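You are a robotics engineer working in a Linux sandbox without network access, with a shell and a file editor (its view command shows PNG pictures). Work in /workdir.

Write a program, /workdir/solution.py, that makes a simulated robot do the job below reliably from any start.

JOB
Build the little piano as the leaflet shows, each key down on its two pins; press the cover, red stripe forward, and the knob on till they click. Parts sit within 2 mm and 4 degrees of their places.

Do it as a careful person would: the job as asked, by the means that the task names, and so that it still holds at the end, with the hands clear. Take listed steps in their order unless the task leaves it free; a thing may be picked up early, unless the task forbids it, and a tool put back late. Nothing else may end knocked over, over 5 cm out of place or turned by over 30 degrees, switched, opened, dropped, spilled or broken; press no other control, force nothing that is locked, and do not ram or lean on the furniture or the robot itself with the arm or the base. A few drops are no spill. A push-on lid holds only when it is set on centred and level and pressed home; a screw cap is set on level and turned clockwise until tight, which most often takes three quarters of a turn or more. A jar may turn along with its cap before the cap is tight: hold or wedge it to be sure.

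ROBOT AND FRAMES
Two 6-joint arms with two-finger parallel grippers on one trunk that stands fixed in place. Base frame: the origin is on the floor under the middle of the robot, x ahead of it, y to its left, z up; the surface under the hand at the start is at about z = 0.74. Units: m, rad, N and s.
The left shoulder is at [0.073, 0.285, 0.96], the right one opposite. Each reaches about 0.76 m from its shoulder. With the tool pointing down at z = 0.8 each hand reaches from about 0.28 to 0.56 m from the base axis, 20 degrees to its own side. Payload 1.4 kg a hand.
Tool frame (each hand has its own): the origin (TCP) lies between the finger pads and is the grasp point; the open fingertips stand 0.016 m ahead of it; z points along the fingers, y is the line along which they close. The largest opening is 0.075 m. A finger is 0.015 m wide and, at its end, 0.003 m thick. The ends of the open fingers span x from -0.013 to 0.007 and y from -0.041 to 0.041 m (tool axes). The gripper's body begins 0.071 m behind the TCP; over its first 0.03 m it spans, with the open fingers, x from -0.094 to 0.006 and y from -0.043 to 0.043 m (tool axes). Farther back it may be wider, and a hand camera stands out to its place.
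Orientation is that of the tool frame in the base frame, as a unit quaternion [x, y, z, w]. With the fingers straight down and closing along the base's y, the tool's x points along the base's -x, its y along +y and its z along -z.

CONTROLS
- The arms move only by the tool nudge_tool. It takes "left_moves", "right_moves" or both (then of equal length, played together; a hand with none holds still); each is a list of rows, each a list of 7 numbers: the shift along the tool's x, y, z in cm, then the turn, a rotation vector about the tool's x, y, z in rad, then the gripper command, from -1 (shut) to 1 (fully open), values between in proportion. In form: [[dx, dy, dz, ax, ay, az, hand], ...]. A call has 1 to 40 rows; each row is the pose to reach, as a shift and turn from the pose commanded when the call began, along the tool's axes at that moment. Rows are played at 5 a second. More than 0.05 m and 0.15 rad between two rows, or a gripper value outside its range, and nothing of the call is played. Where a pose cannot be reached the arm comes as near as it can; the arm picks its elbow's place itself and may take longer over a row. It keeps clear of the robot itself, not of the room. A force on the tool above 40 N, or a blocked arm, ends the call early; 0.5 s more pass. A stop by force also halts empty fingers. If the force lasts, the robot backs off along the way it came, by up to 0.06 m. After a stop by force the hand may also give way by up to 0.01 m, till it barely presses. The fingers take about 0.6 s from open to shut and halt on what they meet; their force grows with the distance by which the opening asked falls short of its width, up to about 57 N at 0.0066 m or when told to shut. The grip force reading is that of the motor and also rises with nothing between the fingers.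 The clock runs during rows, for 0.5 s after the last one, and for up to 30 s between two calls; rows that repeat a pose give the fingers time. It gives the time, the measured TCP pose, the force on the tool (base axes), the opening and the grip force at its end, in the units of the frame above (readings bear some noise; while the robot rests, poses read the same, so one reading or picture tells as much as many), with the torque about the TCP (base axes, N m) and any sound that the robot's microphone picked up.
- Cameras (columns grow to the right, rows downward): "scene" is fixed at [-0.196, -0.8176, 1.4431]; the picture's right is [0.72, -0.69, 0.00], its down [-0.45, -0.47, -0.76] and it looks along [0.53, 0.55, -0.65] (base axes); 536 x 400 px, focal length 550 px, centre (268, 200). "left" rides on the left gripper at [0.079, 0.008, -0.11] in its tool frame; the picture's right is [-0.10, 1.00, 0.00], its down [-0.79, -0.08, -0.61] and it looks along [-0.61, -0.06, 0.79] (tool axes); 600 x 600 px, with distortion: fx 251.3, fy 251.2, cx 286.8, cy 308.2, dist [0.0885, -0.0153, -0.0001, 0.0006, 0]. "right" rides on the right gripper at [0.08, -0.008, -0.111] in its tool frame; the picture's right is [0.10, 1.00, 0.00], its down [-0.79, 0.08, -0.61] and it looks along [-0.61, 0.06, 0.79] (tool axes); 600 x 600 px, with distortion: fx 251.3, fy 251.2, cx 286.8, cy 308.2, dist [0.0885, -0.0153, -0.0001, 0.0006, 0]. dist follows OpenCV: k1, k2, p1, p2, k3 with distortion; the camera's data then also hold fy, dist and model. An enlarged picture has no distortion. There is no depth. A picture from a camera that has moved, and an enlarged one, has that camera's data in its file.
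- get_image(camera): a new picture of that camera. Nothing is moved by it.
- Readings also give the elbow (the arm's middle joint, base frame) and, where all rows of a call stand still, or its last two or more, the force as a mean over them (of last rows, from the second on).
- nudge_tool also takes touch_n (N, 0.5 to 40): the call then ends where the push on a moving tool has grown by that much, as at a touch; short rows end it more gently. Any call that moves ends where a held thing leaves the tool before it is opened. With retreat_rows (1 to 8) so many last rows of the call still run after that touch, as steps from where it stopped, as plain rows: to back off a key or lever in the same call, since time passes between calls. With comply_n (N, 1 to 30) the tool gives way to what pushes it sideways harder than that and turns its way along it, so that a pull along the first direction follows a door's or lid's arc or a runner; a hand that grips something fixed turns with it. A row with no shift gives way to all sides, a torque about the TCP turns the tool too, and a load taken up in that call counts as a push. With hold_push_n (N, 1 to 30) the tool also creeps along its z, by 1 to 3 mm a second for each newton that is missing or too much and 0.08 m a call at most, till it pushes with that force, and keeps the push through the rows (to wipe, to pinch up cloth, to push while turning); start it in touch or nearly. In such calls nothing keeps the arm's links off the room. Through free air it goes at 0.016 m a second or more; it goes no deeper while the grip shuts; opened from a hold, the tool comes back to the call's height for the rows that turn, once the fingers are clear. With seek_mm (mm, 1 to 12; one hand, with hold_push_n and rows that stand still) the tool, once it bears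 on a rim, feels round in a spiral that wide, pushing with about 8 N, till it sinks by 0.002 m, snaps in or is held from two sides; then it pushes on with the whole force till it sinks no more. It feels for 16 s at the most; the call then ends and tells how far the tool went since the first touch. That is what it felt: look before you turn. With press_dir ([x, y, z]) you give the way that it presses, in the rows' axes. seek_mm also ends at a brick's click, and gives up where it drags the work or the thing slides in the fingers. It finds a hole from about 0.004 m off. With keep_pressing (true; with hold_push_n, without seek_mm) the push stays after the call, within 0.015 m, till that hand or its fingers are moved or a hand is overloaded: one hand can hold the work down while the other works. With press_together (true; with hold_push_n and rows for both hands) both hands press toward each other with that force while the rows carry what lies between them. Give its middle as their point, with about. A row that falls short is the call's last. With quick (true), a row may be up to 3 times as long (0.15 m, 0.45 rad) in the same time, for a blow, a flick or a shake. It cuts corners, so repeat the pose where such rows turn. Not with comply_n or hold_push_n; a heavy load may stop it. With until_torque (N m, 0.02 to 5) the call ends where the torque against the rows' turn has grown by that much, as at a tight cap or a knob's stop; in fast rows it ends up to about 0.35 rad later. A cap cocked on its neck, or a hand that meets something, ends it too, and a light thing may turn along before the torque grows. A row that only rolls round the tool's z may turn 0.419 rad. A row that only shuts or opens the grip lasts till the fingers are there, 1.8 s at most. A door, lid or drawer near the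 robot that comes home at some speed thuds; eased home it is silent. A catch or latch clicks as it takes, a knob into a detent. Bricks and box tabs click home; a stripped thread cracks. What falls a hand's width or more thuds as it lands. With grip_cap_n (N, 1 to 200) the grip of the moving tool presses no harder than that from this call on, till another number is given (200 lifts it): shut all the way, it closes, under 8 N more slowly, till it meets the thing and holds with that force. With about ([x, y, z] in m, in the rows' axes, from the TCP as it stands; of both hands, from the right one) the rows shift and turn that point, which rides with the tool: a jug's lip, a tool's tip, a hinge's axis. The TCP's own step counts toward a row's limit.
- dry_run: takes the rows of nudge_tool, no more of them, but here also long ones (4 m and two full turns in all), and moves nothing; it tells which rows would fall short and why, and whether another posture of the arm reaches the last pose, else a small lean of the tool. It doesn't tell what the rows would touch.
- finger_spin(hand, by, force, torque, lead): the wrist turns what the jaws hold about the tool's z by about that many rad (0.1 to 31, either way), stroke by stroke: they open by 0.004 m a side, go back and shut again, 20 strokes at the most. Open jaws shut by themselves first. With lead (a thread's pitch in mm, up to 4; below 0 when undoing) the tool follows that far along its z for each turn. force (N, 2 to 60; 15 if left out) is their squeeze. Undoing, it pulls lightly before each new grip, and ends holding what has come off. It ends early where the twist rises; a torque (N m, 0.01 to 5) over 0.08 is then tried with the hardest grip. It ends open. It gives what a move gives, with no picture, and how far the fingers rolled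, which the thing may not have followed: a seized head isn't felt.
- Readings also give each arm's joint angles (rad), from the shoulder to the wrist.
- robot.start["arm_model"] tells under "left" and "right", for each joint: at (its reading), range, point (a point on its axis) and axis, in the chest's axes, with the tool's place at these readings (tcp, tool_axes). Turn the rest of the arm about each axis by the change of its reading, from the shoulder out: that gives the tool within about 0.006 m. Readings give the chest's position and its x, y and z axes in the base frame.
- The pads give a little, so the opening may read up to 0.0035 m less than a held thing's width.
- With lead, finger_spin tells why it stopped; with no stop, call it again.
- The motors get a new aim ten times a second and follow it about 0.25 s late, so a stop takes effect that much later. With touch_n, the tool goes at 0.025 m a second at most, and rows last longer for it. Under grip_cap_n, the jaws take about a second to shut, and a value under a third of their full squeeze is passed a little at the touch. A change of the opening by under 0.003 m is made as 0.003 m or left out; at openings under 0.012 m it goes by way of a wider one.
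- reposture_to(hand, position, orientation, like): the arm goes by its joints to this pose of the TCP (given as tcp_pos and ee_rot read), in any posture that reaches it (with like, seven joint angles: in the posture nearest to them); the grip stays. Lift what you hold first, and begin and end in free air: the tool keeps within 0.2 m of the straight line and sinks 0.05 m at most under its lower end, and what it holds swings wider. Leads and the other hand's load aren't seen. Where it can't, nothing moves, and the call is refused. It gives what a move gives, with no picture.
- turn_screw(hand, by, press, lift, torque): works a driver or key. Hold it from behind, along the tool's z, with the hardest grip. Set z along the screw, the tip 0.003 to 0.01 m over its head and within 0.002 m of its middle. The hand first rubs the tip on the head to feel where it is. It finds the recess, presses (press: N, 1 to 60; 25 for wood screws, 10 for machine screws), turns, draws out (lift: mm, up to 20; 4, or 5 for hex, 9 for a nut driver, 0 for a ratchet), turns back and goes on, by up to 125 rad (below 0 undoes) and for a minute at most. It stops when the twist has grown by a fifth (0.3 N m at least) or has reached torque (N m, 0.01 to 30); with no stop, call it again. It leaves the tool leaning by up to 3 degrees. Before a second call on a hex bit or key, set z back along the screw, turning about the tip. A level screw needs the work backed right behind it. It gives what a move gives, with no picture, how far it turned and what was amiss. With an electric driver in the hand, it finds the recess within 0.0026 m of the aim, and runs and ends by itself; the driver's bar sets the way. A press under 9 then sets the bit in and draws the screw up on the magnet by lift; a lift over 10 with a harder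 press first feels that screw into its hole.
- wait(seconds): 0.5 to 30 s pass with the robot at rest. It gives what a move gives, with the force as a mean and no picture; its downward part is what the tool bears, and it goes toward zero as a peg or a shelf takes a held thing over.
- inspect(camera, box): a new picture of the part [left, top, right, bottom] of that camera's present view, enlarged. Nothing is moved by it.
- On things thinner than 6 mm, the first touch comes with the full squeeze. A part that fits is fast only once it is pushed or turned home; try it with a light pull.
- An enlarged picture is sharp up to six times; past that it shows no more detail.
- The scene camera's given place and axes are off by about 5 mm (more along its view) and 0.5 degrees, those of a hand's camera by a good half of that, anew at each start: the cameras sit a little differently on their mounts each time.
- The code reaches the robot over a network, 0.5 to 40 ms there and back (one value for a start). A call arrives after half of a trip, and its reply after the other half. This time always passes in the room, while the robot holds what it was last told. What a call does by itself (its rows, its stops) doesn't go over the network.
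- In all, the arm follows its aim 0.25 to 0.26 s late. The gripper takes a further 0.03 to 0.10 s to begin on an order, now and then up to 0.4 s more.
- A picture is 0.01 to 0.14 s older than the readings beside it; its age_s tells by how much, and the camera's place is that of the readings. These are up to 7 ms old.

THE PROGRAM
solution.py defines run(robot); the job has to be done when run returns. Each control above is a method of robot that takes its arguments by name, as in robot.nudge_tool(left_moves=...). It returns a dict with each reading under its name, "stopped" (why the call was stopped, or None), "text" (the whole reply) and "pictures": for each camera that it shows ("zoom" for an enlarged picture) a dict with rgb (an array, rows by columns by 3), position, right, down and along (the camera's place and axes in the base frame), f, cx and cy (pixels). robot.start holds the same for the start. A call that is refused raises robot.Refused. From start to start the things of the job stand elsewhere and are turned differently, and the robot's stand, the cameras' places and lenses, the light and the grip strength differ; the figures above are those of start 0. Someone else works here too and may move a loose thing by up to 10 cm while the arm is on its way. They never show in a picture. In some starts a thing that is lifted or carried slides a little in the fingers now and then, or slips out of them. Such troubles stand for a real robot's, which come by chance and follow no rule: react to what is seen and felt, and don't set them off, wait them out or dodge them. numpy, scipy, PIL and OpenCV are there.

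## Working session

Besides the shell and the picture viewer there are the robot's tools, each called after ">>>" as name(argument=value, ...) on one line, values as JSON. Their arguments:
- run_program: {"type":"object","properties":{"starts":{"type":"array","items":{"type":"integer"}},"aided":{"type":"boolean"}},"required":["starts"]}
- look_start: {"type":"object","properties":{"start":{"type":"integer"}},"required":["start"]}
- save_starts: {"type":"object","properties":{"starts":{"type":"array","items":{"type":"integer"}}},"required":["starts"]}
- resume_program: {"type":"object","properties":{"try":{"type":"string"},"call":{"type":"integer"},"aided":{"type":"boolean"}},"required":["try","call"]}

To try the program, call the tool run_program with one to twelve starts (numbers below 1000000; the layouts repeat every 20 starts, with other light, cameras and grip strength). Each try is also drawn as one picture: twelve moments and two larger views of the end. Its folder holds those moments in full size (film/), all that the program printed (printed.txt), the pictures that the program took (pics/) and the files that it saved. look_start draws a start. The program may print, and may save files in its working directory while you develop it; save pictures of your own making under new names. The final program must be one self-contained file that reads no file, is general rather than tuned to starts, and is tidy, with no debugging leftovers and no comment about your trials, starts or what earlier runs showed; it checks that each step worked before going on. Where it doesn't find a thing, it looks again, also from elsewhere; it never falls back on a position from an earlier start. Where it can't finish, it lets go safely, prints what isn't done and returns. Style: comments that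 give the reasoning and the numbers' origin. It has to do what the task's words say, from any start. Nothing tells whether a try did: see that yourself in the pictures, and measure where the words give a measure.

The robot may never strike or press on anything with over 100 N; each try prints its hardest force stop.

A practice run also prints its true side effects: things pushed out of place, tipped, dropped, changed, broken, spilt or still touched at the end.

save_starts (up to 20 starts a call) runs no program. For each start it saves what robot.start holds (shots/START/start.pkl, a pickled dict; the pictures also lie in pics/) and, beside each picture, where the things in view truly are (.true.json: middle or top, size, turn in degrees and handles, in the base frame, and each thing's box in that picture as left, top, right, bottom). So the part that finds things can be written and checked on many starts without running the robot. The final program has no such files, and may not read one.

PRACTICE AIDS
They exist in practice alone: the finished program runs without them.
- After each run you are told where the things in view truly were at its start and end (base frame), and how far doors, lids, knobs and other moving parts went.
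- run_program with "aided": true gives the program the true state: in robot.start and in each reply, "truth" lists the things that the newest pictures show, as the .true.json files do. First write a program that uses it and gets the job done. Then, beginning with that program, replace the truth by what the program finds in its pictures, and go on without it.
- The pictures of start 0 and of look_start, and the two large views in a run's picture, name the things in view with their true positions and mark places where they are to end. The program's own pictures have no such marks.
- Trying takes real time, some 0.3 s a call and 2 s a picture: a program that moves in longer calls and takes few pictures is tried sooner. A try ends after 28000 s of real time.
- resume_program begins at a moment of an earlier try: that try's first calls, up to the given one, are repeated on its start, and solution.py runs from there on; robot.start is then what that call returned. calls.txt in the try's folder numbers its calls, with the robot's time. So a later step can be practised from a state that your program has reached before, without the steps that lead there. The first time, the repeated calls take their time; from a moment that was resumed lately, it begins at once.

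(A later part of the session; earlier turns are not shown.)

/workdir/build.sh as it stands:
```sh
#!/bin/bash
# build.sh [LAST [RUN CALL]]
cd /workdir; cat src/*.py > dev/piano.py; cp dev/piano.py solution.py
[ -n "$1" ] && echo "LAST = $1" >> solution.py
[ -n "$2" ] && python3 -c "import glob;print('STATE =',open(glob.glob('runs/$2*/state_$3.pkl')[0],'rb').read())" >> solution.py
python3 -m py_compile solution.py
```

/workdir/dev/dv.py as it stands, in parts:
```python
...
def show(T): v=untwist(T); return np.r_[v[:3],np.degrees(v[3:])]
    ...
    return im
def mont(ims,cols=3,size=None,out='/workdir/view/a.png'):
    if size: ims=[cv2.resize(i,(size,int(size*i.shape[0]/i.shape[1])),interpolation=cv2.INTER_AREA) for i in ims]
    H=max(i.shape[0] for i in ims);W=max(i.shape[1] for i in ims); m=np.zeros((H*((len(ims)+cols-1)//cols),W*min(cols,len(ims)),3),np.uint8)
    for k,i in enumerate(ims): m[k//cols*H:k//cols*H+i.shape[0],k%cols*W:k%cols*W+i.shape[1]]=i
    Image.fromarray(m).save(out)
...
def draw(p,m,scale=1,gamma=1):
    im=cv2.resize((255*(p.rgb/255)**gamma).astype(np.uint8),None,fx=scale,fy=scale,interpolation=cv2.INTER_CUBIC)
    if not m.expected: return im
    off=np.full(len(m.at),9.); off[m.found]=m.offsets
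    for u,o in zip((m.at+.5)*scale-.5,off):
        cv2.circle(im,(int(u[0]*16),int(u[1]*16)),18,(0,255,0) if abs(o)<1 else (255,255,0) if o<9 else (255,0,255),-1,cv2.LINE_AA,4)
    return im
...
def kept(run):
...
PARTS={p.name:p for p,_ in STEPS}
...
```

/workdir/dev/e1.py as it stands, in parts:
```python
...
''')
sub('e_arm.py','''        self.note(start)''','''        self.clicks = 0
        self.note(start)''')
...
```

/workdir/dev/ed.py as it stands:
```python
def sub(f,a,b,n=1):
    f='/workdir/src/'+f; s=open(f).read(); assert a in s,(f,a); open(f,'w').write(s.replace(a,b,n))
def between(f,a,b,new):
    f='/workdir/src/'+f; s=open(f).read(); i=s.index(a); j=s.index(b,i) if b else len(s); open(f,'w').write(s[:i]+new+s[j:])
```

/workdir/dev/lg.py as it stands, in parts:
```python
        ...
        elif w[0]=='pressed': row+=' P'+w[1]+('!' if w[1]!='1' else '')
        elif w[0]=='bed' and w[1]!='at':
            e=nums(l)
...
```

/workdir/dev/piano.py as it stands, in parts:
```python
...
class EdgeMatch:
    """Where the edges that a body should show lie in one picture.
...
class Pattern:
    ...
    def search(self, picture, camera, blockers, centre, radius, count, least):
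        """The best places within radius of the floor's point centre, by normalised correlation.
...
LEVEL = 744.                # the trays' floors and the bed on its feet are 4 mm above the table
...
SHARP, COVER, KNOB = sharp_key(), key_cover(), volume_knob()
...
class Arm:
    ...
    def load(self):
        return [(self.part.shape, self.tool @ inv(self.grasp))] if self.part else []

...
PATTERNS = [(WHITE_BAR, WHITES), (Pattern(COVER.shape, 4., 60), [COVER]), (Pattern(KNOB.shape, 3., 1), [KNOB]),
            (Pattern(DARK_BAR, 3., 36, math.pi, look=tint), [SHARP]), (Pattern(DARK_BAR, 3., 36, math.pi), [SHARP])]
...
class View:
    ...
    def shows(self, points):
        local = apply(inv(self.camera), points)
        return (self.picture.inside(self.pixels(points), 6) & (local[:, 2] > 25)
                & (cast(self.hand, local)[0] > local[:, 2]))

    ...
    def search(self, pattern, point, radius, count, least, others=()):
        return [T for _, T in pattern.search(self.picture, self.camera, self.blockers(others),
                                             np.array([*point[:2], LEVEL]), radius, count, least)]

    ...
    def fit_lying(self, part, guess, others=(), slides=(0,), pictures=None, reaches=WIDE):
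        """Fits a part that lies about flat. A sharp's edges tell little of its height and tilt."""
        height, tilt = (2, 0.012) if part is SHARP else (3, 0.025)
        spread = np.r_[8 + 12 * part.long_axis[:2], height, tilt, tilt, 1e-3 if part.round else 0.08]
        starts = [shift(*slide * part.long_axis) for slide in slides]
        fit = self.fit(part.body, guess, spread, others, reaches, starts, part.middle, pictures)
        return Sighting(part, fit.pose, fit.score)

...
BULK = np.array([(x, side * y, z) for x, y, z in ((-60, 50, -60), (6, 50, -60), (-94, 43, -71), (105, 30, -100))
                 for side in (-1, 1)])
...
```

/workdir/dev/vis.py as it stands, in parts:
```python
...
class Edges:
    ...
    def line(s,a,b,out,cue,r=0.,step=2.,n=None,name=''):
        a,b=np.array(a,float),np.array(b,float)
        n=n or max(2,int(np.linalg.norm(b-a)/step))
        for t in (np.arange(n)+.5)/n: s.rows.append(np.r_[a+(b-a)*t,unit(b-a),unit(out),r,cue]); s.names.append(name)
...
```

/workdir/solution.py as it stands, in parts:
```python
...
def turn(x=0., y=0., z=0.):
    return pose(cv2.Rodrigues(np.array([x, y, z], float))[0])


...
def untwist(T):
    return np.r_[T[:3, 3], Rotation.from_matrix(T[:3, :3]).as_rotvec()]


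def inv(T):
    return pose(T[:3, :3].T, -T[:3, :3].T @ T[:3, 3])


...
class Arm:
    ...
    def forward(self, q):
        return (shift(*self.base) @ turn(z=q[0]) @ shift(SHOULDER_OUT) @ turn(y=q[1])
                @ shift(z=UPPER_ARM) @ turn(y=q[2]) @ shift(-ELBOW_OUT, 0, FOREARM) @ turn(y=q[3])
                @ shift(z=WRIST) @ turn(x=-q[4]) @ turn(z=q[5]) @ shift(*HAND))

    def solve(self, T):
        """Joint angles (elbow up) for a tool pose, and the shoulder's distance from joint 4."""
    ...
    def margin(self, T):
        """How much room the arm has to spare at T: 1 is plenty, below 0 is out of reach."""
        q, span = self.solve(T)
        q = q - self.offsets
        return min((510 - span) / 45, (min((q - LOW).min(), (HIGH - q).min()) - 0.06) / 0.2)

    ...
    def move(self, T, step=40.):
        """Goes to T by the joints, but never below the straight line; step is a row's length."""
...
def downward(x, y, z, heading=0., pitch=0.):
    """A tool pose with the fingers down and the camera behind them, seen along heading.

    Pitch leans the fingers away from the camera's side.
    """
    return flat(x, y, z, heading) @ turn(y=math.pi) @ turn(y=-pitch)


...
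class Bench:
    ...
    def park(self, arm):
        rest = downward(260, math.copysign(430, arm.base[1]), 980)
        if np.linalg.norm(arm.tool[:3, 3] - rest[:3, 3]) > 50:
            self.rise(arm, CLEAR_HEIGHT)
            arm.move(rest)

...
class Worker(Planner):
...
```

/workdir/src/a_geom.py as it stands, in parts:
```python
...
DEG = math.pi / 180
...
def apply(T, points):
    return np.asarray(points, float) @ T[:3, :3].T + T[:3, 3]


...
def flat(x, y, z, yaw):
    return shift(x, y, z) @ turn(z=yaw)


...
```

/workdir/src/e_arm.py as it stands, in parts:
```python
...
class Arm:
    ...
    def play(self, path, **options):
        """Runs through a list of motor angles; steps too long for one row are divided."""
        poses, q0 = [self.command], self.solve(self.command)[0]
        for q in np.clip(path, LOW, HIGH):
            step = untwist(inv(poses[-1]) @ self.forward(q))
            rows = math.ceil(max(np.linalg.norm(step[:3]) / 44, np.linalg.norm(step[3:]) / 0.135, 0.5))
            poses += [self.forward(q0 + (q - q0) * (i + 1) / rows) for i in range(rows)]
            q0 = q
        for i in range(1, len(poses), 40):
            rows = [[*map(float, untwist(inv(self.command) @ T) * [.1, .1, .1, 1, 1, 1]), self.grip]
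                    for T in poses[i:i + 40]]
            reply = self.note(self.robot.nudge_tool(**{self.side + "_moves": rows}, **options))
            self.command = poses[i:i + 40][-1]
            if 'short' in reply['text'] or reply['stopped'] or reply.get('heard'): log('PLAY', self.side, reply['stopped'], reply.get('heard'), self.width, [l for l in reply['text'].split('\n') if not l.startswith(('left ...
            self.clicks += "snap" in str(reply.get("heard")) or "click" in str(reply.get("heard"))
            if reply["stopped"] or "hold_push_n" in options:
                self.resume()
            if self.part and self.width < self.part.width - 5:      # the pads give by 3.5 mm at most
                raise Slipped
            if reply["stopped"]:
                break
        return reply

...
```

```bash
cd /workdir/dev; python3 - <<'E'
from ed import *
sub('e_arm.py',"[l for l in reply['text'].split('\\n') if not l.startswith(('left', 'right', 'chest'))])","[l for l in reply['text'].split('\\n') if not l.startswith(('left_', 'right_', 'chest'))], self.q, {k: v for k, v in reply.items() if not k.startswith(('left_', 'right_', 'chest', 'text', 'pic'))})")
E
sed -i "s/elif w\[0\]=='bed' and w\[1\]!='at':/elif w[0]=='bed' and w[1] not in('at','view'):/" lg.py; python3 lg.py 028_start43; python3 lg.py 028_start25; cd ..; ./build.sh 0 028_start21 107
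```

```text
== 028_start43
cal [1.3 1.8 2.9] ssssssssssssstroke left 32/32 stroke left 31/31 stroke left 5/5 
 !bed[0.0, 0.8] !bed[27.9, 8.3]
D left b0 p0 s-6 c0.3 z-2.4 z3.0! z0.1.. G. f0.2
A left b1 p0 s0 c0.0 z0.1 !set down [457.9 411.6 744.    0.    0.   30. ]
A left b0 p10 s0 c0.3 !closer0.22
top C right b0 p0 s0 c0.0 z-0.9 !hold[68.5, 61.5, 0.7, 0.6, 5.0, 3.1, 0.2, -0.7]... !hold[75.5, 69.3, -0.4, -0.9, -4.1, -3.3, -0.0, 0.5]. !hold[76.4, 51.3, -0.1, 0.0, -0.1, 0.1, 0.0, 0.1]. G. f0.5
sharp right b0 p0 s0 c0.0 z-1.0 !hold[52.9, 86.3, -0.1, 3.4, -2.1, -1.5, -0.3, -0.2]... G. f0.3
sharp right b0 p0 s0 c0.0 z-0.9 !hold[71.9, 87.2, -0.0, -3.5, 4.6, -0.9, 0.3, 0.2]... G. f-0.1
sharp right b1 p0 s0 c0.0 z0.3 !set down [ 460.5 -245.1  744.     0.     0.     0. ]
sharp right b0 p0 s0 c0.0 !again0.56 z0.3... G. f0.3
knob left b0 p20 s0 c1.4 z1.5 z2.1 z1.3!... G. P1
quiet: 9
== 028_start25
cal [1.2 1.4 2.2] sssssssstroke left 8/8 
quiet: 15
```

>>> resume_program(try="028_start21", call=107)

```text
start 21: the program crashed; ended at 167 s after 14 calls; force stops 0; side effects: kbd bed is still touched; picture: runs/029_start21/film.png
truly, at the start (base frame, m): key bed middle [0.304, -0.035, 0.765], turned 81.0 degrees; c note key middle [0.27, 0.238, 0.752], turned -1.0 degrees; sharp key middle [0.362, -0.248, 0.758], turned -88.0 degrees; d note key middle [0.478, 0.238, 0.752], turned 1.0 degrees; sharp key middle [0.362, -0.294, 0.758], turned -91.0 degrees; e note key middle [0.218, 0.238, 0.752], turned 1.0 degrees; f note key middle [0.374, 0.238, 0.752], turned 2.0 degrees; sharp key middle [0.363, -0.34, 0.758], turned -90.0 degrees; g note key middle [0.323, 0.248, 0.752], turned -3.0 degrees; sharp key middle [0.362, -0.386, 0.758], turned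 -92.0 degrees; a note key middle [0.426, 0.238, 0.752], turned -1.0 degrees; sharp key middle [0.294, -0.426, 0.758], turned 91.0 degrees; b note key middle [0.215, -0.32, 0.752], turned 179.0 degrees; top c note key middle [0.267, -0.32, 0.752], turned -179.0 degrees; key cover middle [0.475, -0.34, 0.754], turned -90.0 degrees; volume knob middle [0.348, 0.363, 0.753], turned -90.0 degrees
truly, at the end (base frame, m): key bed middle [0.34, -0.044, 0.765], turned 125.0 degrees; c note key middle [0.269, 0.241, 0.752], turned -1.0 degrees; sharp key middle [0.362, -0.248, 0.758], turned -88.0 degrees; d note key middle [0.477, 0.241, 0.752], turned 1.0 degrees; sharp key middle [0.362, -0.294, 0.758], turned -91.0 degrees; e note key middle [0.217, 0.24, 0.752], turned 1.0 degrees; f note key middle [0.373, 0.241, 0.752], turned 2.0 degrees; sharp key middle [0.363, -0.34, 0.758], turned -90.0 degrees; g note key middle [0.322, 0.251, 0.752], turned -3.0 degrees; sharp key middle [0.362, -0.386, 0.758], turned -92.0 degrees; a note key middle [0.425, 0.241, 0.752], turned -1.0 degrees; sharp key middle [0.294, -0.426, 0.758], turned 91.0 degrees; b note key middle [0.215, -0.32, 0.752], turned 179.0 degrees; top c note key middle [0.267, -0.32, 0.752], turned -179.0 degrees; key cover middle [0.475, -0.34, 0.754], turned -90.0 degrees; volume knob middle [0.347, 0.366, 0.753], turned -90.0 degrees
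Traceback (most recent call last):
  File "solution.py", line 1740, in run
    worker.place_bed()
    ~~~~~~~~~~~~~~~~^^
  File "solution.py", line 1397, in place_bed
    self.drag_bed(goal)
    ~~~~~~~~~~~~~^^^^^^
  File "solution.py", line 1386, in drag_bed
    arm.glide(shift(z=30) @ arm.tool, 6.)
    ~~~~~~~~~^^^^^^^^^^^^^^^^^^^^^^^^^^^^
  File "solution.py", line 718, in glide
    return self.play(path + path[-1:], **options)
           ~~~~~~~~~^^^^^^^^^^^^^^^^^^^^^^^^^^^^^
  File "solution.py", line 660, in play
    reply = self.note(self.robot.nudge_tool(**{self.side + "_moves": rows}, **options))
                      ~~~~~~~~~~~~~~~~~~~~~^^^^^^^^^^^^^^^^^^^^^^^^^^^^^^^^^^^^^^^^^^^
  File "solution.py", line 1714, in call
    def call(**k): self.calls += 1; return f(**k)  #D
                                           ~^^^^^
Refused: row 1 steps farther than a row can; nothing moved
```

```bash
cd /workdir/runs/029_start21; tail -12 log.txt | cut -c1-700
```

```text
  30 bed at [318.6 -10.2 743.9   0.    0.   83.1] 718.79 goal [310.  -42.1 743.9   0.    0.  -90. ] 4.02
  30 stroke left 44.80 [-117.4   14.    36.   127.3  127.3   -0. ] 40 46
  33    bed [77.1 92.4] [-1.8  0.9 -0.3 -0.1  0.1 -0.1]
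  33    land [-0.4  0.  -0.8] [ 0.8 -2.8  3.6 -2.1 -0.7 -2.8]
  36 PLAY left None None 44.80 ['t: 159.2', "left hand out of reach, approached as far as the arm can: row 15 (row 15: the arm would meet the robot's body; short by 0.009 m and 0.087 rad)", "left joints allow a turn about the tool's z of: [0.0, -1.92]"] [-1.2  0.9  1.4  0.9 -0.  -0.2] {'stopped': None, 't': 159.2, 'left hand out of reach, approached as far as the arm can': "row 15 (row 15: the arm would meet the robot's body; short by 0.009 m and 0.087 rad)", "left joints allow a turn about the tool's z of": [0.0, -1.92]}
  36    lag [ 232.2 -439.7  788.  -316.5   -6.2 2167.5] [1.7, -3.7, 2.1]
  37 PLAY left None None 44.80 ['t: 160.6', "left hand out of reach, approached as far as the arm can: row 1 (row 1: the arm would meet the robot's body; short by 0.011 m and 0.035 rad)", "left joints allow a turn about the tool's z of: [0.0, -1.92]"] [-1.2  0.9  1.4  0.9 -0.  -0.2] {'stopped': None, 't': 160.6, 'left hand out of reach, approached as far as the arm can': "row 1 (row 1: the arm would meet the robot's body; short by 0.011 m and 0.035 rad)", "left joints allow a turn about the tool's z of": [0.0, -1.92]}
  37    lag [ 232.2 -439.7  788.  -316.5   -6.2 2167.5] [2.7, -4.9, 2.1]
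  37 PLAY left None None 44.80 ['t: 161.3', "left hand out of reach, approached as far as the arm can: row 1 (row 1: the arm would meet the robot's body; short by 0.011 m and 0.035 rad)", "left joints allow a turn about the tool's z of: [0.0, -1.92]"] [-1.2  0.9  1.4  0.9 -0.  -0.2] {'stopped': None, 't': 161.3, 'left hand out of reach, approached as far as the arm can': "row 1 (row 1: the arm would meet the robot's body; short by 0.011 m and 0.035 rad)", "left joints allow a turn about the tool's z of": [0.0, -1.92]}
  37    lag [ 232.4 -439.6  787.7 -316.3   -6.3 2167.7] [2.7, -4.5, 2.5]
  37 PLAY left None None 44.80 ['t: 162.0', "left hand out of reach, approached as far as the arm can: row 1 (row 1: the arm would meet the robot's body; short by 0.011 m and 0.035 rad)", "left joints allow a turn about the tool's z of: [0.0, -1.92]"] [-1.2  0.9  1.4  0.9 -0.  -0.2] {'stopped': None, 't': 162.0, 'left hand out of reach, approached as far as the arm can': "row 1 (row 1: the arm would meet the robot's body; short by 0.011 m and 0.035 rad)", "left joints allow a turn about the tool's z of": [0.0, -1.92]}
```

```bash
cd /workdir; ./build.sh; cat >> solution.py <<'E'
def run(robot):
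    w=Worker(robot); rng=np.random.default_rng(0); out=[]
    for a in w.arms: w.park(a)
    for k,arm in enumerate(w.arms):
        s=1-2*k; arm.move(downward(380,s*100,950)); n=0
        while n<(1500,500)[k]:
            T=downward(rng.uniform(140,380),s*rng.uniform(-300,520),rng.uniform(760,900) if n%2 else rng.uniform(900,1100),rng.uniform(-3.2,3.2),rng.normal()*.2)@turn(x=rng.normal()*.1)
            if arm.margin(T)<0.05: continue
            n+=1
            q0,q1=arm.solve(arm.command)[0],arm.solve(T)[0]
            mid=q1.copy(); 
            rows=[[*map(float,untwist(inv(arm.command)@arm.forward(q0+(q1-q0)*t))*[.1,.1,.1,1,1,1]),1.] for t in (1/3,2/3,1)]
            r=robot.dry_run(**{arm.side+'_moves':rows}); out.append((k,T,q1,r['text']))
        w.park(arm)
    pickle.dump(out,open('dry.pkl','wb'))
E
```

```text
(no output)
```

>>> run_program(starts=[21])

```text
start 21: the program ran to its end; ended at 29 s after 2006 calls; force stops 0; side effects: none; picture: runs/030_start21/film.png
truly, at the start (base frame, m): key bed middle [0.304, -0.035, 0.765], turned 81.0 degrees; c note key middle [0.27, 0.238, 0.752], turned -1.0 degrees; sharp key middle [0.362, -0.248, 0.758], turned -88.0 degrees; d note key middle [0.478, 0.238, 0.752], turned 1.0 degrees; sharp key middle [0.362, -0.294, 0.758], turned -91.0 degrees; e note key middle [0.218, 0.238, 0.752], turned 1.0 degrees; f note key middle [0.374, 0.238, 0.752], turned 2.0 degrees; sharp key middle [0.363, -0.34, 0.758], turned -90.0 degrees; g note key middle [0.323, 0.248, 0.752], turned -3.0 degrees; sharp key middle [0.362, -0.386, 0.758], turned -92.0 degrees; a note key middle [0.426, 0.238, 0.752], turned -1.0 degrees; sharp key middle [0.294, -0.426, 0.758], turned 91.0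 degrees; b note key middle [0.215, -0.32, 0.752], turned 179.0 degrees; top c note key middle [0.267, -0.32, 0.752], turned -179.0 degrees; key cover middle [0.475, -0.34, 0.754], turned -90.0 degrees; volume knob middle [0.348, 0.363, 0.753], turned -90.0 degrees
truly, at the end (base frame, m): key bed middle [0.304, -0.035, 0.765], turned 81.0 degrees; c note key middle [0.27, 0.238, 0.752], turned -1.0 degrees; sharp key middle [0.362, -0.248, 0.758], turned -88.0 degrees; d note key middle [0.478, 0.238, 0.752], turned 1.0 degrees; sharp key middle [0.362, -0.294, 0.758], turned -91.0 degrees; e note key middle [0.218, 0.238, 0.752], turned 1.0 degrees; f note key middle [0.374, 0.238, 0.752], turned 2.0 degrees; sharp key middle [0.363, -0.34, 0.758], turned -90.0 degrees; g note key middle [0.323, 0.248, 0.752], turned -3.0 degrees; sharp key middle [0.362, -0.386, 0.758], turned -92.0 degrees; a note key middle [0.426, 0.238, 0.752], turned -1.0 degrees; sharp key middle [0.294, -0.426, 0.758], turned 91.0 degrees; b note key middle [0.215, -0.32, 0.752], turned 179.0 degrees; top c note key middle [0.267, -0.32, 0.752], turned -179.0 degrees; key cover middle [0.475, -0.34, 0.754], turned -90.0 degrees; volume knob middle [0.348, 0.363, 0.753], turned -90.0 degrees
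```

```bash
cd /workdir/dev; cat > t34.py <<'E'
from dv import *
import re,collections
D=pickle.load(open('../runs/030_start21/dry.pkl','rb'))
c=collections.Counter(re.sub(r'-?[\d.]+','N',d[3])[:260] for d in D)
for k,v in c.most_common(6): print(v,repr(k))
import matplotlib; matplotlib.use('Agg'); import matplotlib.pyplot as plt
fig,ax=plt.subplots(1,3,figsize=(16,7))
for k,T,q,t in D:
    s=1-2*k; bad='row 3' in t and 'body' in t; other='row 3' in t and not bad
    col='r' if bad else 'y' if other else 'g'
    cam=apply(T,(80,0,-110))
    ax[int(T[2,3]>900)].plot(T[0,3],s*T[1,3],col+'.x'[k],ms=5); 
    if T[2,3]<900: ax[2].plot(cam[0],s*cam[1],col+'.x'[k],ms=5)
plt.tight_layout(); plt.savefig('/workdir/view/a.png',dpi=80)
E
python3 t34.py
```

```text
1704 'every row is in reach'
128 "left hand would fall short: row N (row N: the arm would meet the robot's body; short by N m and N rad; no clear posture reaches the last pose from here)"
75 "left hand would fall short: row N (row N: the arm would meet the robot's body; short by N m and N rad; no clear posture reaches the last pose from here; it does with the tool turned by [N, N, N] rad about the base axes)"
45 "right hand would fall short: row N (row N: the arm would meet the robot's body; short by N m and N rad; no clear posture reaches the last pose from here)"
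30 "right hand would fall short: row N (row N: the arm would meet the robot's body; short by N m and N rad; no clear posture reaches the last pose from here; it does with the tool turned by [N, N, N] rad about the base axes)"
9 'left hand would fall short: row N (row N: joint N at its end (N is at the shoulder); short by N m and N rad; another posture of the arm reaches the last pose)'Traceback (most recent call last):
  File "/workdir/dev/t34.py", line 6, in <module>
    import matplotlib; matplotlib.use('Agg'); import matplotlib.pyplot as plt
    ^^^^^^^^^^^^^^^^^
ModuleNotFoundError: No module named 'matplotlib'
```

```bash
cd /workdir/dev; cat > t34.py <<'E'
from dv import *
D=pickle.load(open('../runs/030_start21/dry.pkl','rb'))
ims=[np.full((850,400,3),255,np.uint8) for _ in range(4)]
for k,T,q,t in D:
    s=1-2*k; bad='body' in t; other='short' in t and not bad
    col=(255,0,0) if bad else (200,200,0) if other else (0,170,0)
    w=apply(T,(-43.8,0,-166)); cam=apply(T,(80,0,-110))
    for j,p in enumerate((w,cam)):
        cv2.circle(ims[2*j+int(T[2,3]>900)],(int(p[0]-50),int(530-s*p[1])),3,col,-1)
for im in ims:
    for x in range(100,450,50): cv2.line(im,(x-50,0),(x-50,850),(180,180,180)); cv2.putText(im,str(x),(x-60,10),0,.35,0)
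    for y in range(-300,500,100): cv2.line(im,(0,530-y),(400,530-y),(180,180,180)); cv2.putText(im,str(y),(0,530-y),0,.35,0)
mont(ims,4)
E
python3 t34.py
```

```text
(no output)
```

View /workdir/view/a.png

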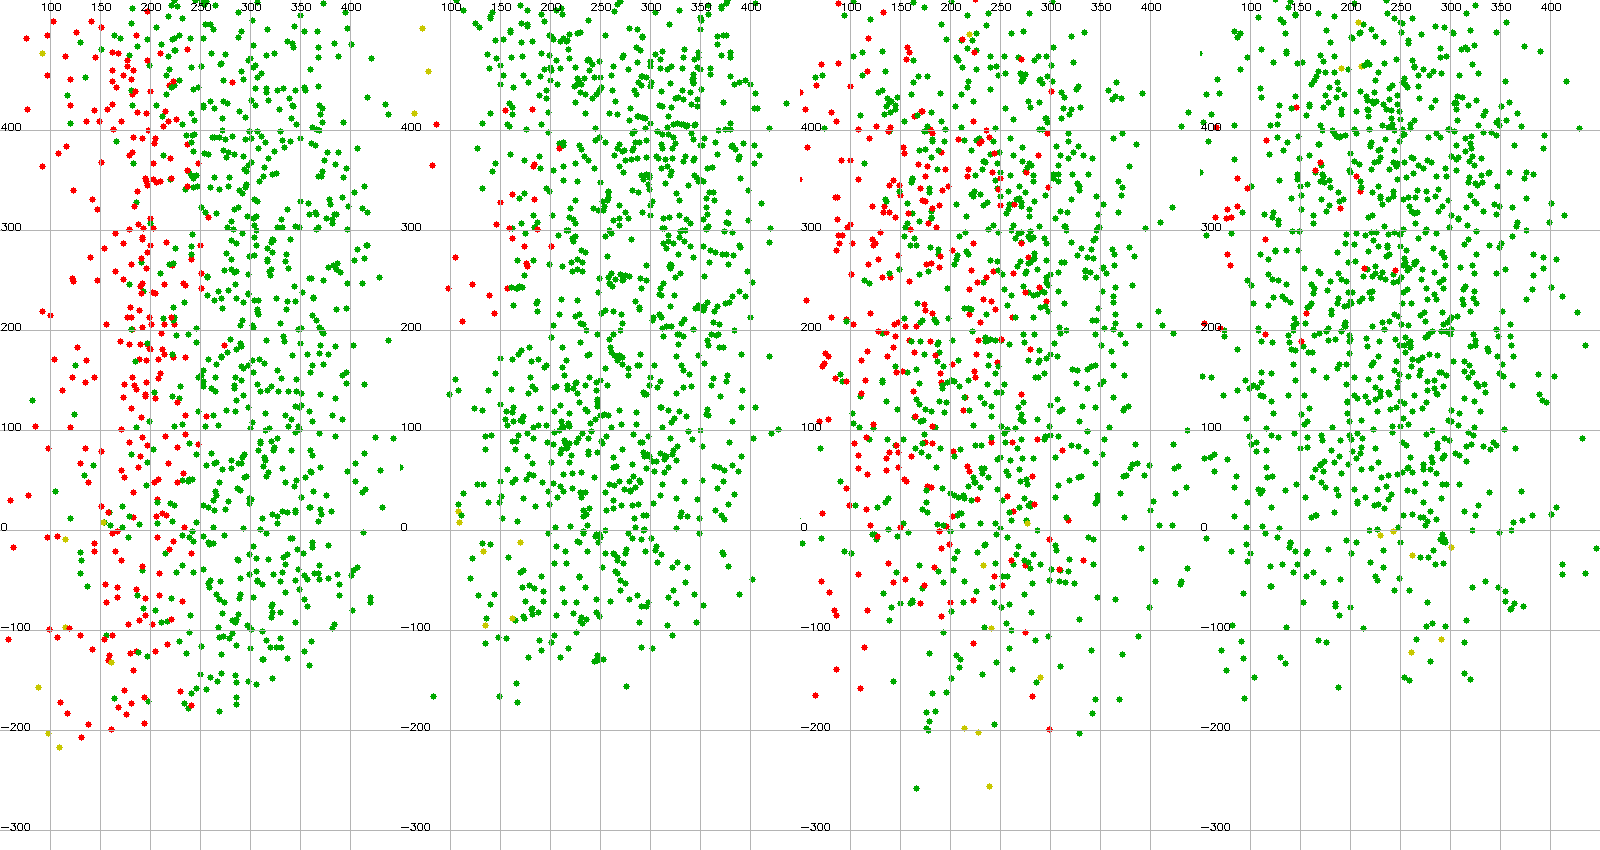

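```bash
cd /workdir/dev; cat > t35.py <<'E'
from dv import *
from scipy.optimize import minimize
D=pickle.load(open('../runs/030_start21/dry.pkl','rb'))
D=[d for d in D if 'body' in d[3] or 'short' not in d[3]]
bad=np.array(['body' in d[3] for d in D]); Ts=np.array([d[1] for d in D]); s=np.array([1-2*d[0] for d in D])
def clear(pts,X0,Z0,R,Z1):
    P=np.einsum('nij,kj->nki',Ts[:,:3,:3],pts)+Ts[:,None,:3,3]
    a=np.maximum(P[...,0]-X0,P[...,2]-Z0); b=np.maximum(np.hypot(P[...,0]-73,P[...,1]-285*s[:,None])-R,P[...,2]-Z1)
    return np.minimum(a,b).min(1)
def pts(p): return np.array([(0,0,16)]+[(x,k*y,z) for x,y,z in (p[0:3],p[3:6],p[6:9],p[9:12]) for k in (-1,1)])
def loss(p):
    c=clear(pts(p[4:]),*p[:4]); return np.logaddexp(0,np.where(bad,c,-c)/4).sum()+((p-p0)**2).sum()/800
p0=np.array([170,900,70,1100,-94,43,-71,105,30,-100,6,50,-60,-80,40,-160.])
r=minimize(loss,p0,method='Powell'); print(r.x.round(),r.fun)
c=clear(pts(r.x[4:]),*r.x[:4]); print(np.sort(c[bad])[-15:].round(),np.sort(c[~bad])[:15].round())
H=np.vstack([BULK,[(0,0,16)]])
def l2(p):
    c=clear(H,*p); return np.logaddexp(0,np.where(bad,c,-c)/4).sum()
r=minimize(l2,p0[:4],method='Powell'); print(r.x.round(),r.fun)
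c=clear(H,*r.x); print(np.sort(c[bad])[-15:].round(),np.sort(c[~bad])[:15].round())
E
python3 t35.py
```

```text
[ 151.  888.   47. 1075.  -77.   62.  -55.   96.   -0. -139.    9.   60.  -15.  -80.   40. -160.] 225.32172570883398
[ 8.  8.  8.  8.  9.  9. 10. 10. 10. 11. 12. 13. 16. 16. 23.] [-47. -44. -38. -30. -23. -22. -20. -19. -16. -13. -12. -12. -12.  -9.  -8.]
[ 193.  853.   51. 1011.] 333.10408765801446
[11. 11. 12. 12. 13. 13. 13. 15. 15. 16. 19. 21. 21. 21. 23.] [-44. -42. -34. -28. -28. -26. -26. -25. -25. -23. -23. -21. -20. -19. -17.]
```

```bash
cd /workdir/dev; cat > t36.py <<'E'
from dv import *
from scipy.optimize import minimize
D=pickle.load(open('../runs/030_start21/dry.pkl','rb'))
D=[d for d in D if 'body' in d[3] or 'short' not in d[3]]
bad=np.array(['body' in d[3] for d in D]); Ts=np.array([d[1] for d in D]); s=np.array([1-2*d[0] for d in D])
def clear(p,full=False):
    X0,Z0,Zb,R,Z1=p[:5]; S=p[5:].reshape(-1,3); pts=S[:,[0,0,1]]*[1,0,1]
    P=np.einsum('nij,kj->nki',Ts[:,:3,:3],pts)+Ts[:,None,:3,3]
    a=np.hypot(np.maximum(P[...,0]-X0,0),np.maximum(np.maximum(P[...,2]-Z0,Zb-P[...,2]),0))
    b=np.hypot(np.maximum(np.hypot(P[...,0]-73,P[...,1]-285*s[:,None])-R,0),np.maximum(P[...,2]-Z1,0))
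    return (np.minimum(a,b)-S[:,2]).min(1)
for Zb in (850,600):
  p0=np.array([150,890,Zb,45,1050, -44,-80,65, 90,-120,35, -10,-20,35, -44,-150,50.])
  def loss(p):
    c=clear(p); return np.logaddexp(0,np.where(bad,c,-c)/3).sum()+((p-p0)**2).sum()/1500
  r=minimize(loss,p0,method='BFGS'); print(r.x.round(),r.fun)
  c=clear(r.x); print(np.sort(c[bad])[-15:].round(),np.sort(c[~bad])[:15].round())
E
python3 t36.py
```

```text
[ 160.  844.  859.   33. 1032.  -43. -100.   77.  109. -110.    9.  -16.  -22.   52.  -44. -150.   51.] 232.13265460248095
[ 5.  6.  6.  6.  6.  7.  8.  8.  8.  9.  9. 10. 12. 12. 15.] [-44. -35. -34. -33. -28. -25. -22. -21. -18. -18. -16. -16. -14. -14. -12.]
[ 201.  881.  600.   83. 1054.  -46.  -89.   25.   67. -131.    1.  -16.  -13.    5.  -34. -165.   33.] 190.0727647710164
[ 2.  2.  2.  3.  3.  4.  4.  4.  6.  8.  8.  8. 10. 11. 12.] [-25. -25. -18. -18. -13. -12. -11.  -9.  -8.  -7.  -5.  -5.  -5.  -5.  -5.]
```

```bash
cd /workdir/dev; cat > t36.py <<'E'
from dv import *
from scipy.optimize import minimize
D=pickle.load(open('../runs/030_start21/dry.pkl','rb'))
D=[d for d in D if 'body' in d[3] or 'short' not in d[3]]
bad=np.array(['body' in d[3] for d in D]); Ts=np.array([d[1] for d in D]); s=np.array([1-2*d[0] for d in D])
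def points(p): 
    S=p[4:].reshape(-1,3); return np.vstack([S,S*[1,-1,1]])
def clear(p,T=Ts,s=s,which=False):
    X0,Z0,R,Z1=p[:4]
    P=np.einsum('nij,kj->nki',T[:,:3,:3],points(p))+T[:,None,:3,3]
    a=np.maximum(P[...,0]-X0,P[...,2]-Z0)
    b=np.maximum(np.hypot(P[...,0]-73,P[...,1]-285*s[:,None])-R,P[...,2]-Z1)
    return np.minimum(a,b).argmin(1)%(len(p[4:])//3) if which else np.minimum(a,b).min(1)
rng=np.random.default_rng(0); best=None
for it in range(14):
  p0=np.array([160,890,60,1050, -94,60,-70, 7,60,-70, 100,20,-120, 0,35,10, -80,40,-160.,-44,30,-30])
  def loss(p):
    c=clear(p); return np.logaddexp(0,np.where(bad,c,-c)/3).sum()+((p-p0)**2).sum()/2500
  r=minimize(loss,p0+rng.normal(size=len(p0))*20,method='BFGS',options=dict(eps=.3,maxiter=150))
  if best is None or r.fun<best.fun: best=r
r=best; print(r.x[:4].round(),r.x[4:].reshape(-1,3).round(),r.fun)
c=clear(r.x); print(np.sort(c[bad])[-15:].round(),np.sort(c[~bad])[:15].round(),np.bincount(clear(r.x,which=True)[bad]))
for x in (210,220,230): print(x,[clear(r.x,downward(x,-330,765,np.pi/2)[None]@turn(x=a),np.array([-1])).round() for a in (0,.1,-.1)])
E
python3 t36.py
```

```text
[ 150.  870.   43. 1046.] [[-108.   52.  -56.]
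 [ -16.   74.  -89.]
 [ 103.   -0. -119.]
 [  13.   52.    3.]
 [ -80.   57. -167.]
 [ -48.   41.   -5.]] 196.83683036441886
[ 2.  2.  3.  4.  4.  5.  5.  6.  7.  9. 11. 12. 13. 13. 15.] [-42. -42. -38. -28. -23. -23. -20. -15. -12. -12. -11.  -9.  -7.  -6.  -5.] [ 41  31  22 132   2  51]
210 [array([-15.]), array([-23.]), array([-6.])]
220 [array([-5.]), array([-13.]), array([4.])]
230 [array([5.]), array([-3.]), array([14.])]
```

```bash
cd /workdir/dev; grep survey ../runs/028_start24/log.txt | cut -c1-100 | grep -n "280"; cat > t37.py <<'E'
from dv import *
K=[k for k in kept('028_start24') if k[0]=='survey']
ims=[]
for i in (3,4):
    tag,v,P,pt=K[i]; p=P[0]
    Ts=v.search(PATTERNS[1][0],pt,210,3,.3); print(i,pt,[show(T) for T in Ts])
    T=flat(625,-351,LEVEL,-91*DEG); f=v.fit_lying(COVER,T,(),(0,-12,12)); print(f.score,show(f.pose),v.shows(f.ends))
    ims.append(draw(p,EdgeMatch(p,COVER.body,inv(v.camera)@f.pose,v.hand,3)))
mont(ims,2)
E
python3 t37.py
```

```text
5: 140 survey [ 632.9 -343.5] {'distance': 280.0}
10: 164 survey [622.4 257. ] {'roll': 1.2, 'distance': 280.0} D92/100 A93/100 G90/100 F93/100
35: 232 survey [ 633.5 -344.4] {'roll': 0.7, 'slant': 0.2, 'distance': 280.0}
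46: 261 survey [ 633.2 -342.7] {'roll': -0.7, 'slant': -0.2, 'distance': 280.0}
3 (np.float64(488.6012569829314), np.float64(-350.4642447682505)) [array([ 642.6 , -352.46,  744.  ,   -0.  ,   -0.  ,  -90.  ]), array([ 458.6 , -144.46,  744.  ,    0.  ,    0.  ,    0.  ]), array([ 658.6 , -352.46,  744.  ,    0.  ,    0.  ,   84.  ])]
0.6986059893965438 [ 626.12 -346.75  750.54    1.18   -1.95  -89.63] [ True  True]
4 [ 632.92 -343.52] [array([ 650.92, -345.52,  744.  ,    0.  ,    0.  ,   90.  ]), array([ 650.92, -433.52,  744.  ,    0.  ,    0.  ,   90.  ]), array([ 650.92, -257.52,  744.  ,    0.  ,    0.  ,   90.  ])]
0.8074713760679785 [ 633.44 -342.83  743.44   -0.18    0.03  -89.52] [ True  True]
```

View /workdir/view/a.png

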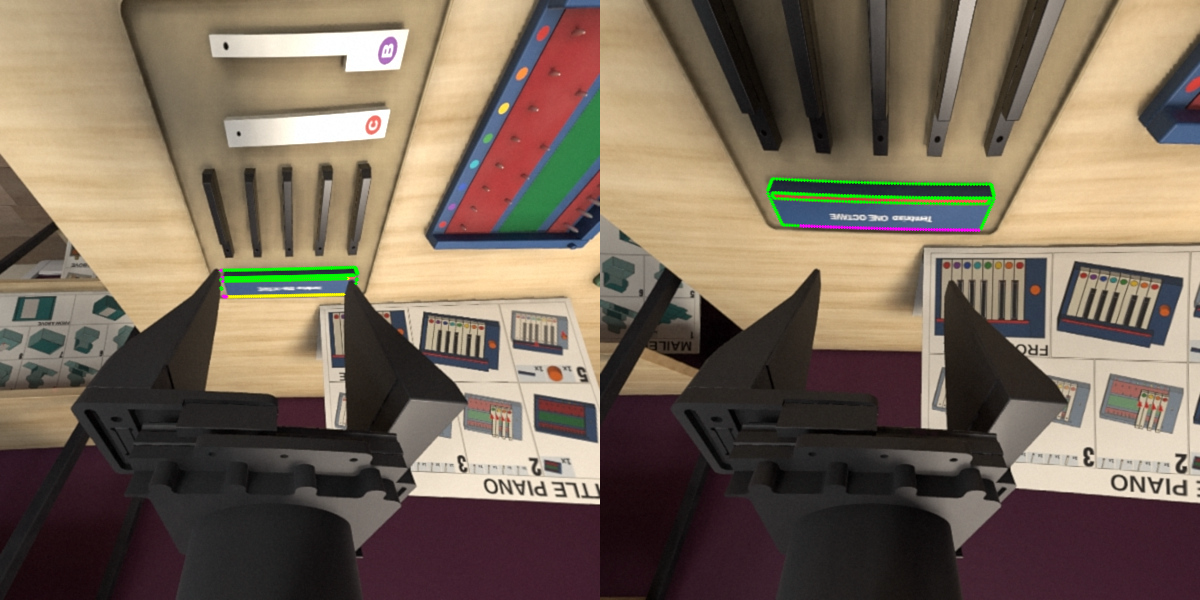

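```bash
cd /workdir/dev; cat > t38.py <<'E'
from dv import *
ims=[]
for run,tags,lim in (('028_start22','closer',.5),('028_start43','closer',.5),('028_start20','closer',.5)):
  for k in kept(run):
    if k[0]==tags and np.ravel(k[6])[0]<lim:
        tag,v,P,name,guess,T,sc=k; p=P[-1]; print(run,name,np.round(sc,2),show(inv(guess)@T))
        ims.append(draw(p,EdgeMatch(p,PARTS[name].body,inv(v.camera)@T,v.hand,5),gamma=.7))
mont(ims,3,520)
E
python3 t38.py; grep -A3 "pick [CE] " ../runs/028_start20/log.txt | cut -c1-150
```

```text
028_start22 G 0.46 [-1.22 -1.95 -1.31 -0.26 -0.03 -0.34]
028_start22 A 0.32 [-0.3  -2.43 -1.31 -0.15 -0.01 -0.38]
028_start22 sharp 0.34 [ 0.29  1.3  -0.09 -0.03  0.13  0.26]
028_start22 sharp 0.33 [ 0.53  2.38 -0.55 -0.09  0.14  0.18]
028_start43 A 0.22 [-0.77 -2.37 -1.22 -0.24  0.1  -0.28]
028_start20 A 0.46 [-0.84 -2.33 -1.18 -0.08  0.01 -0.54]
 170 pick C right back0 pitch10 slant0 cost0.3 room 20.00
 173    again 0.17 1.00 [-5.   6.4  7.1 -0.9  0.8 -2.4] 749.41
 178 survey [276.  142.7] {} G90/100 F90/100 C89/100 A92/100 D87/100
 180 survey [270.  161.3] {'distance': 280.0} F90/100 G91/100 C92/100 A92/100 E78/100
 180 pick C left back0 pitch-10 slant0 cost0.3 room 19.98
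 184    again 0.93 1.00 [-3.7 -1.1 -1.3  0.   0.3 -0.1] 740.43
 184    land [-2.7  1.4 -2. ] [-0.5 -5.7  1.2 -4.6 -1.5 -1.8]
 186    closer 0.93 [-1.1 -1.6 -0.5  0.1  0.  -0.3]
--
 265 pick E right back0 pitch10 slant0 cost0.3 room 20.00
 270    again 0.31 1.00 [-5.5 -8.3  8.3  0.8  0.3 -2.4] 750.21
 274 survey [224.1 141. ] {} G91/100 A93/100 F88/100 E87/100
 274 pick E right back0 pitch10 slant0 cost0.3 room 20.00
 278    again 0.93 1.00 [-0.2  0.2  8.3  0.5  0.4  0.3] 751.23
 279    land [ 1.1 -0.6  0.9] [ 1.  -0.8 -2.3  0.2 -0.5 -1.3]
 281    closer 0.81 [ 0.5 -0.2 -0.5  0.  -0.1 -0. ]
```

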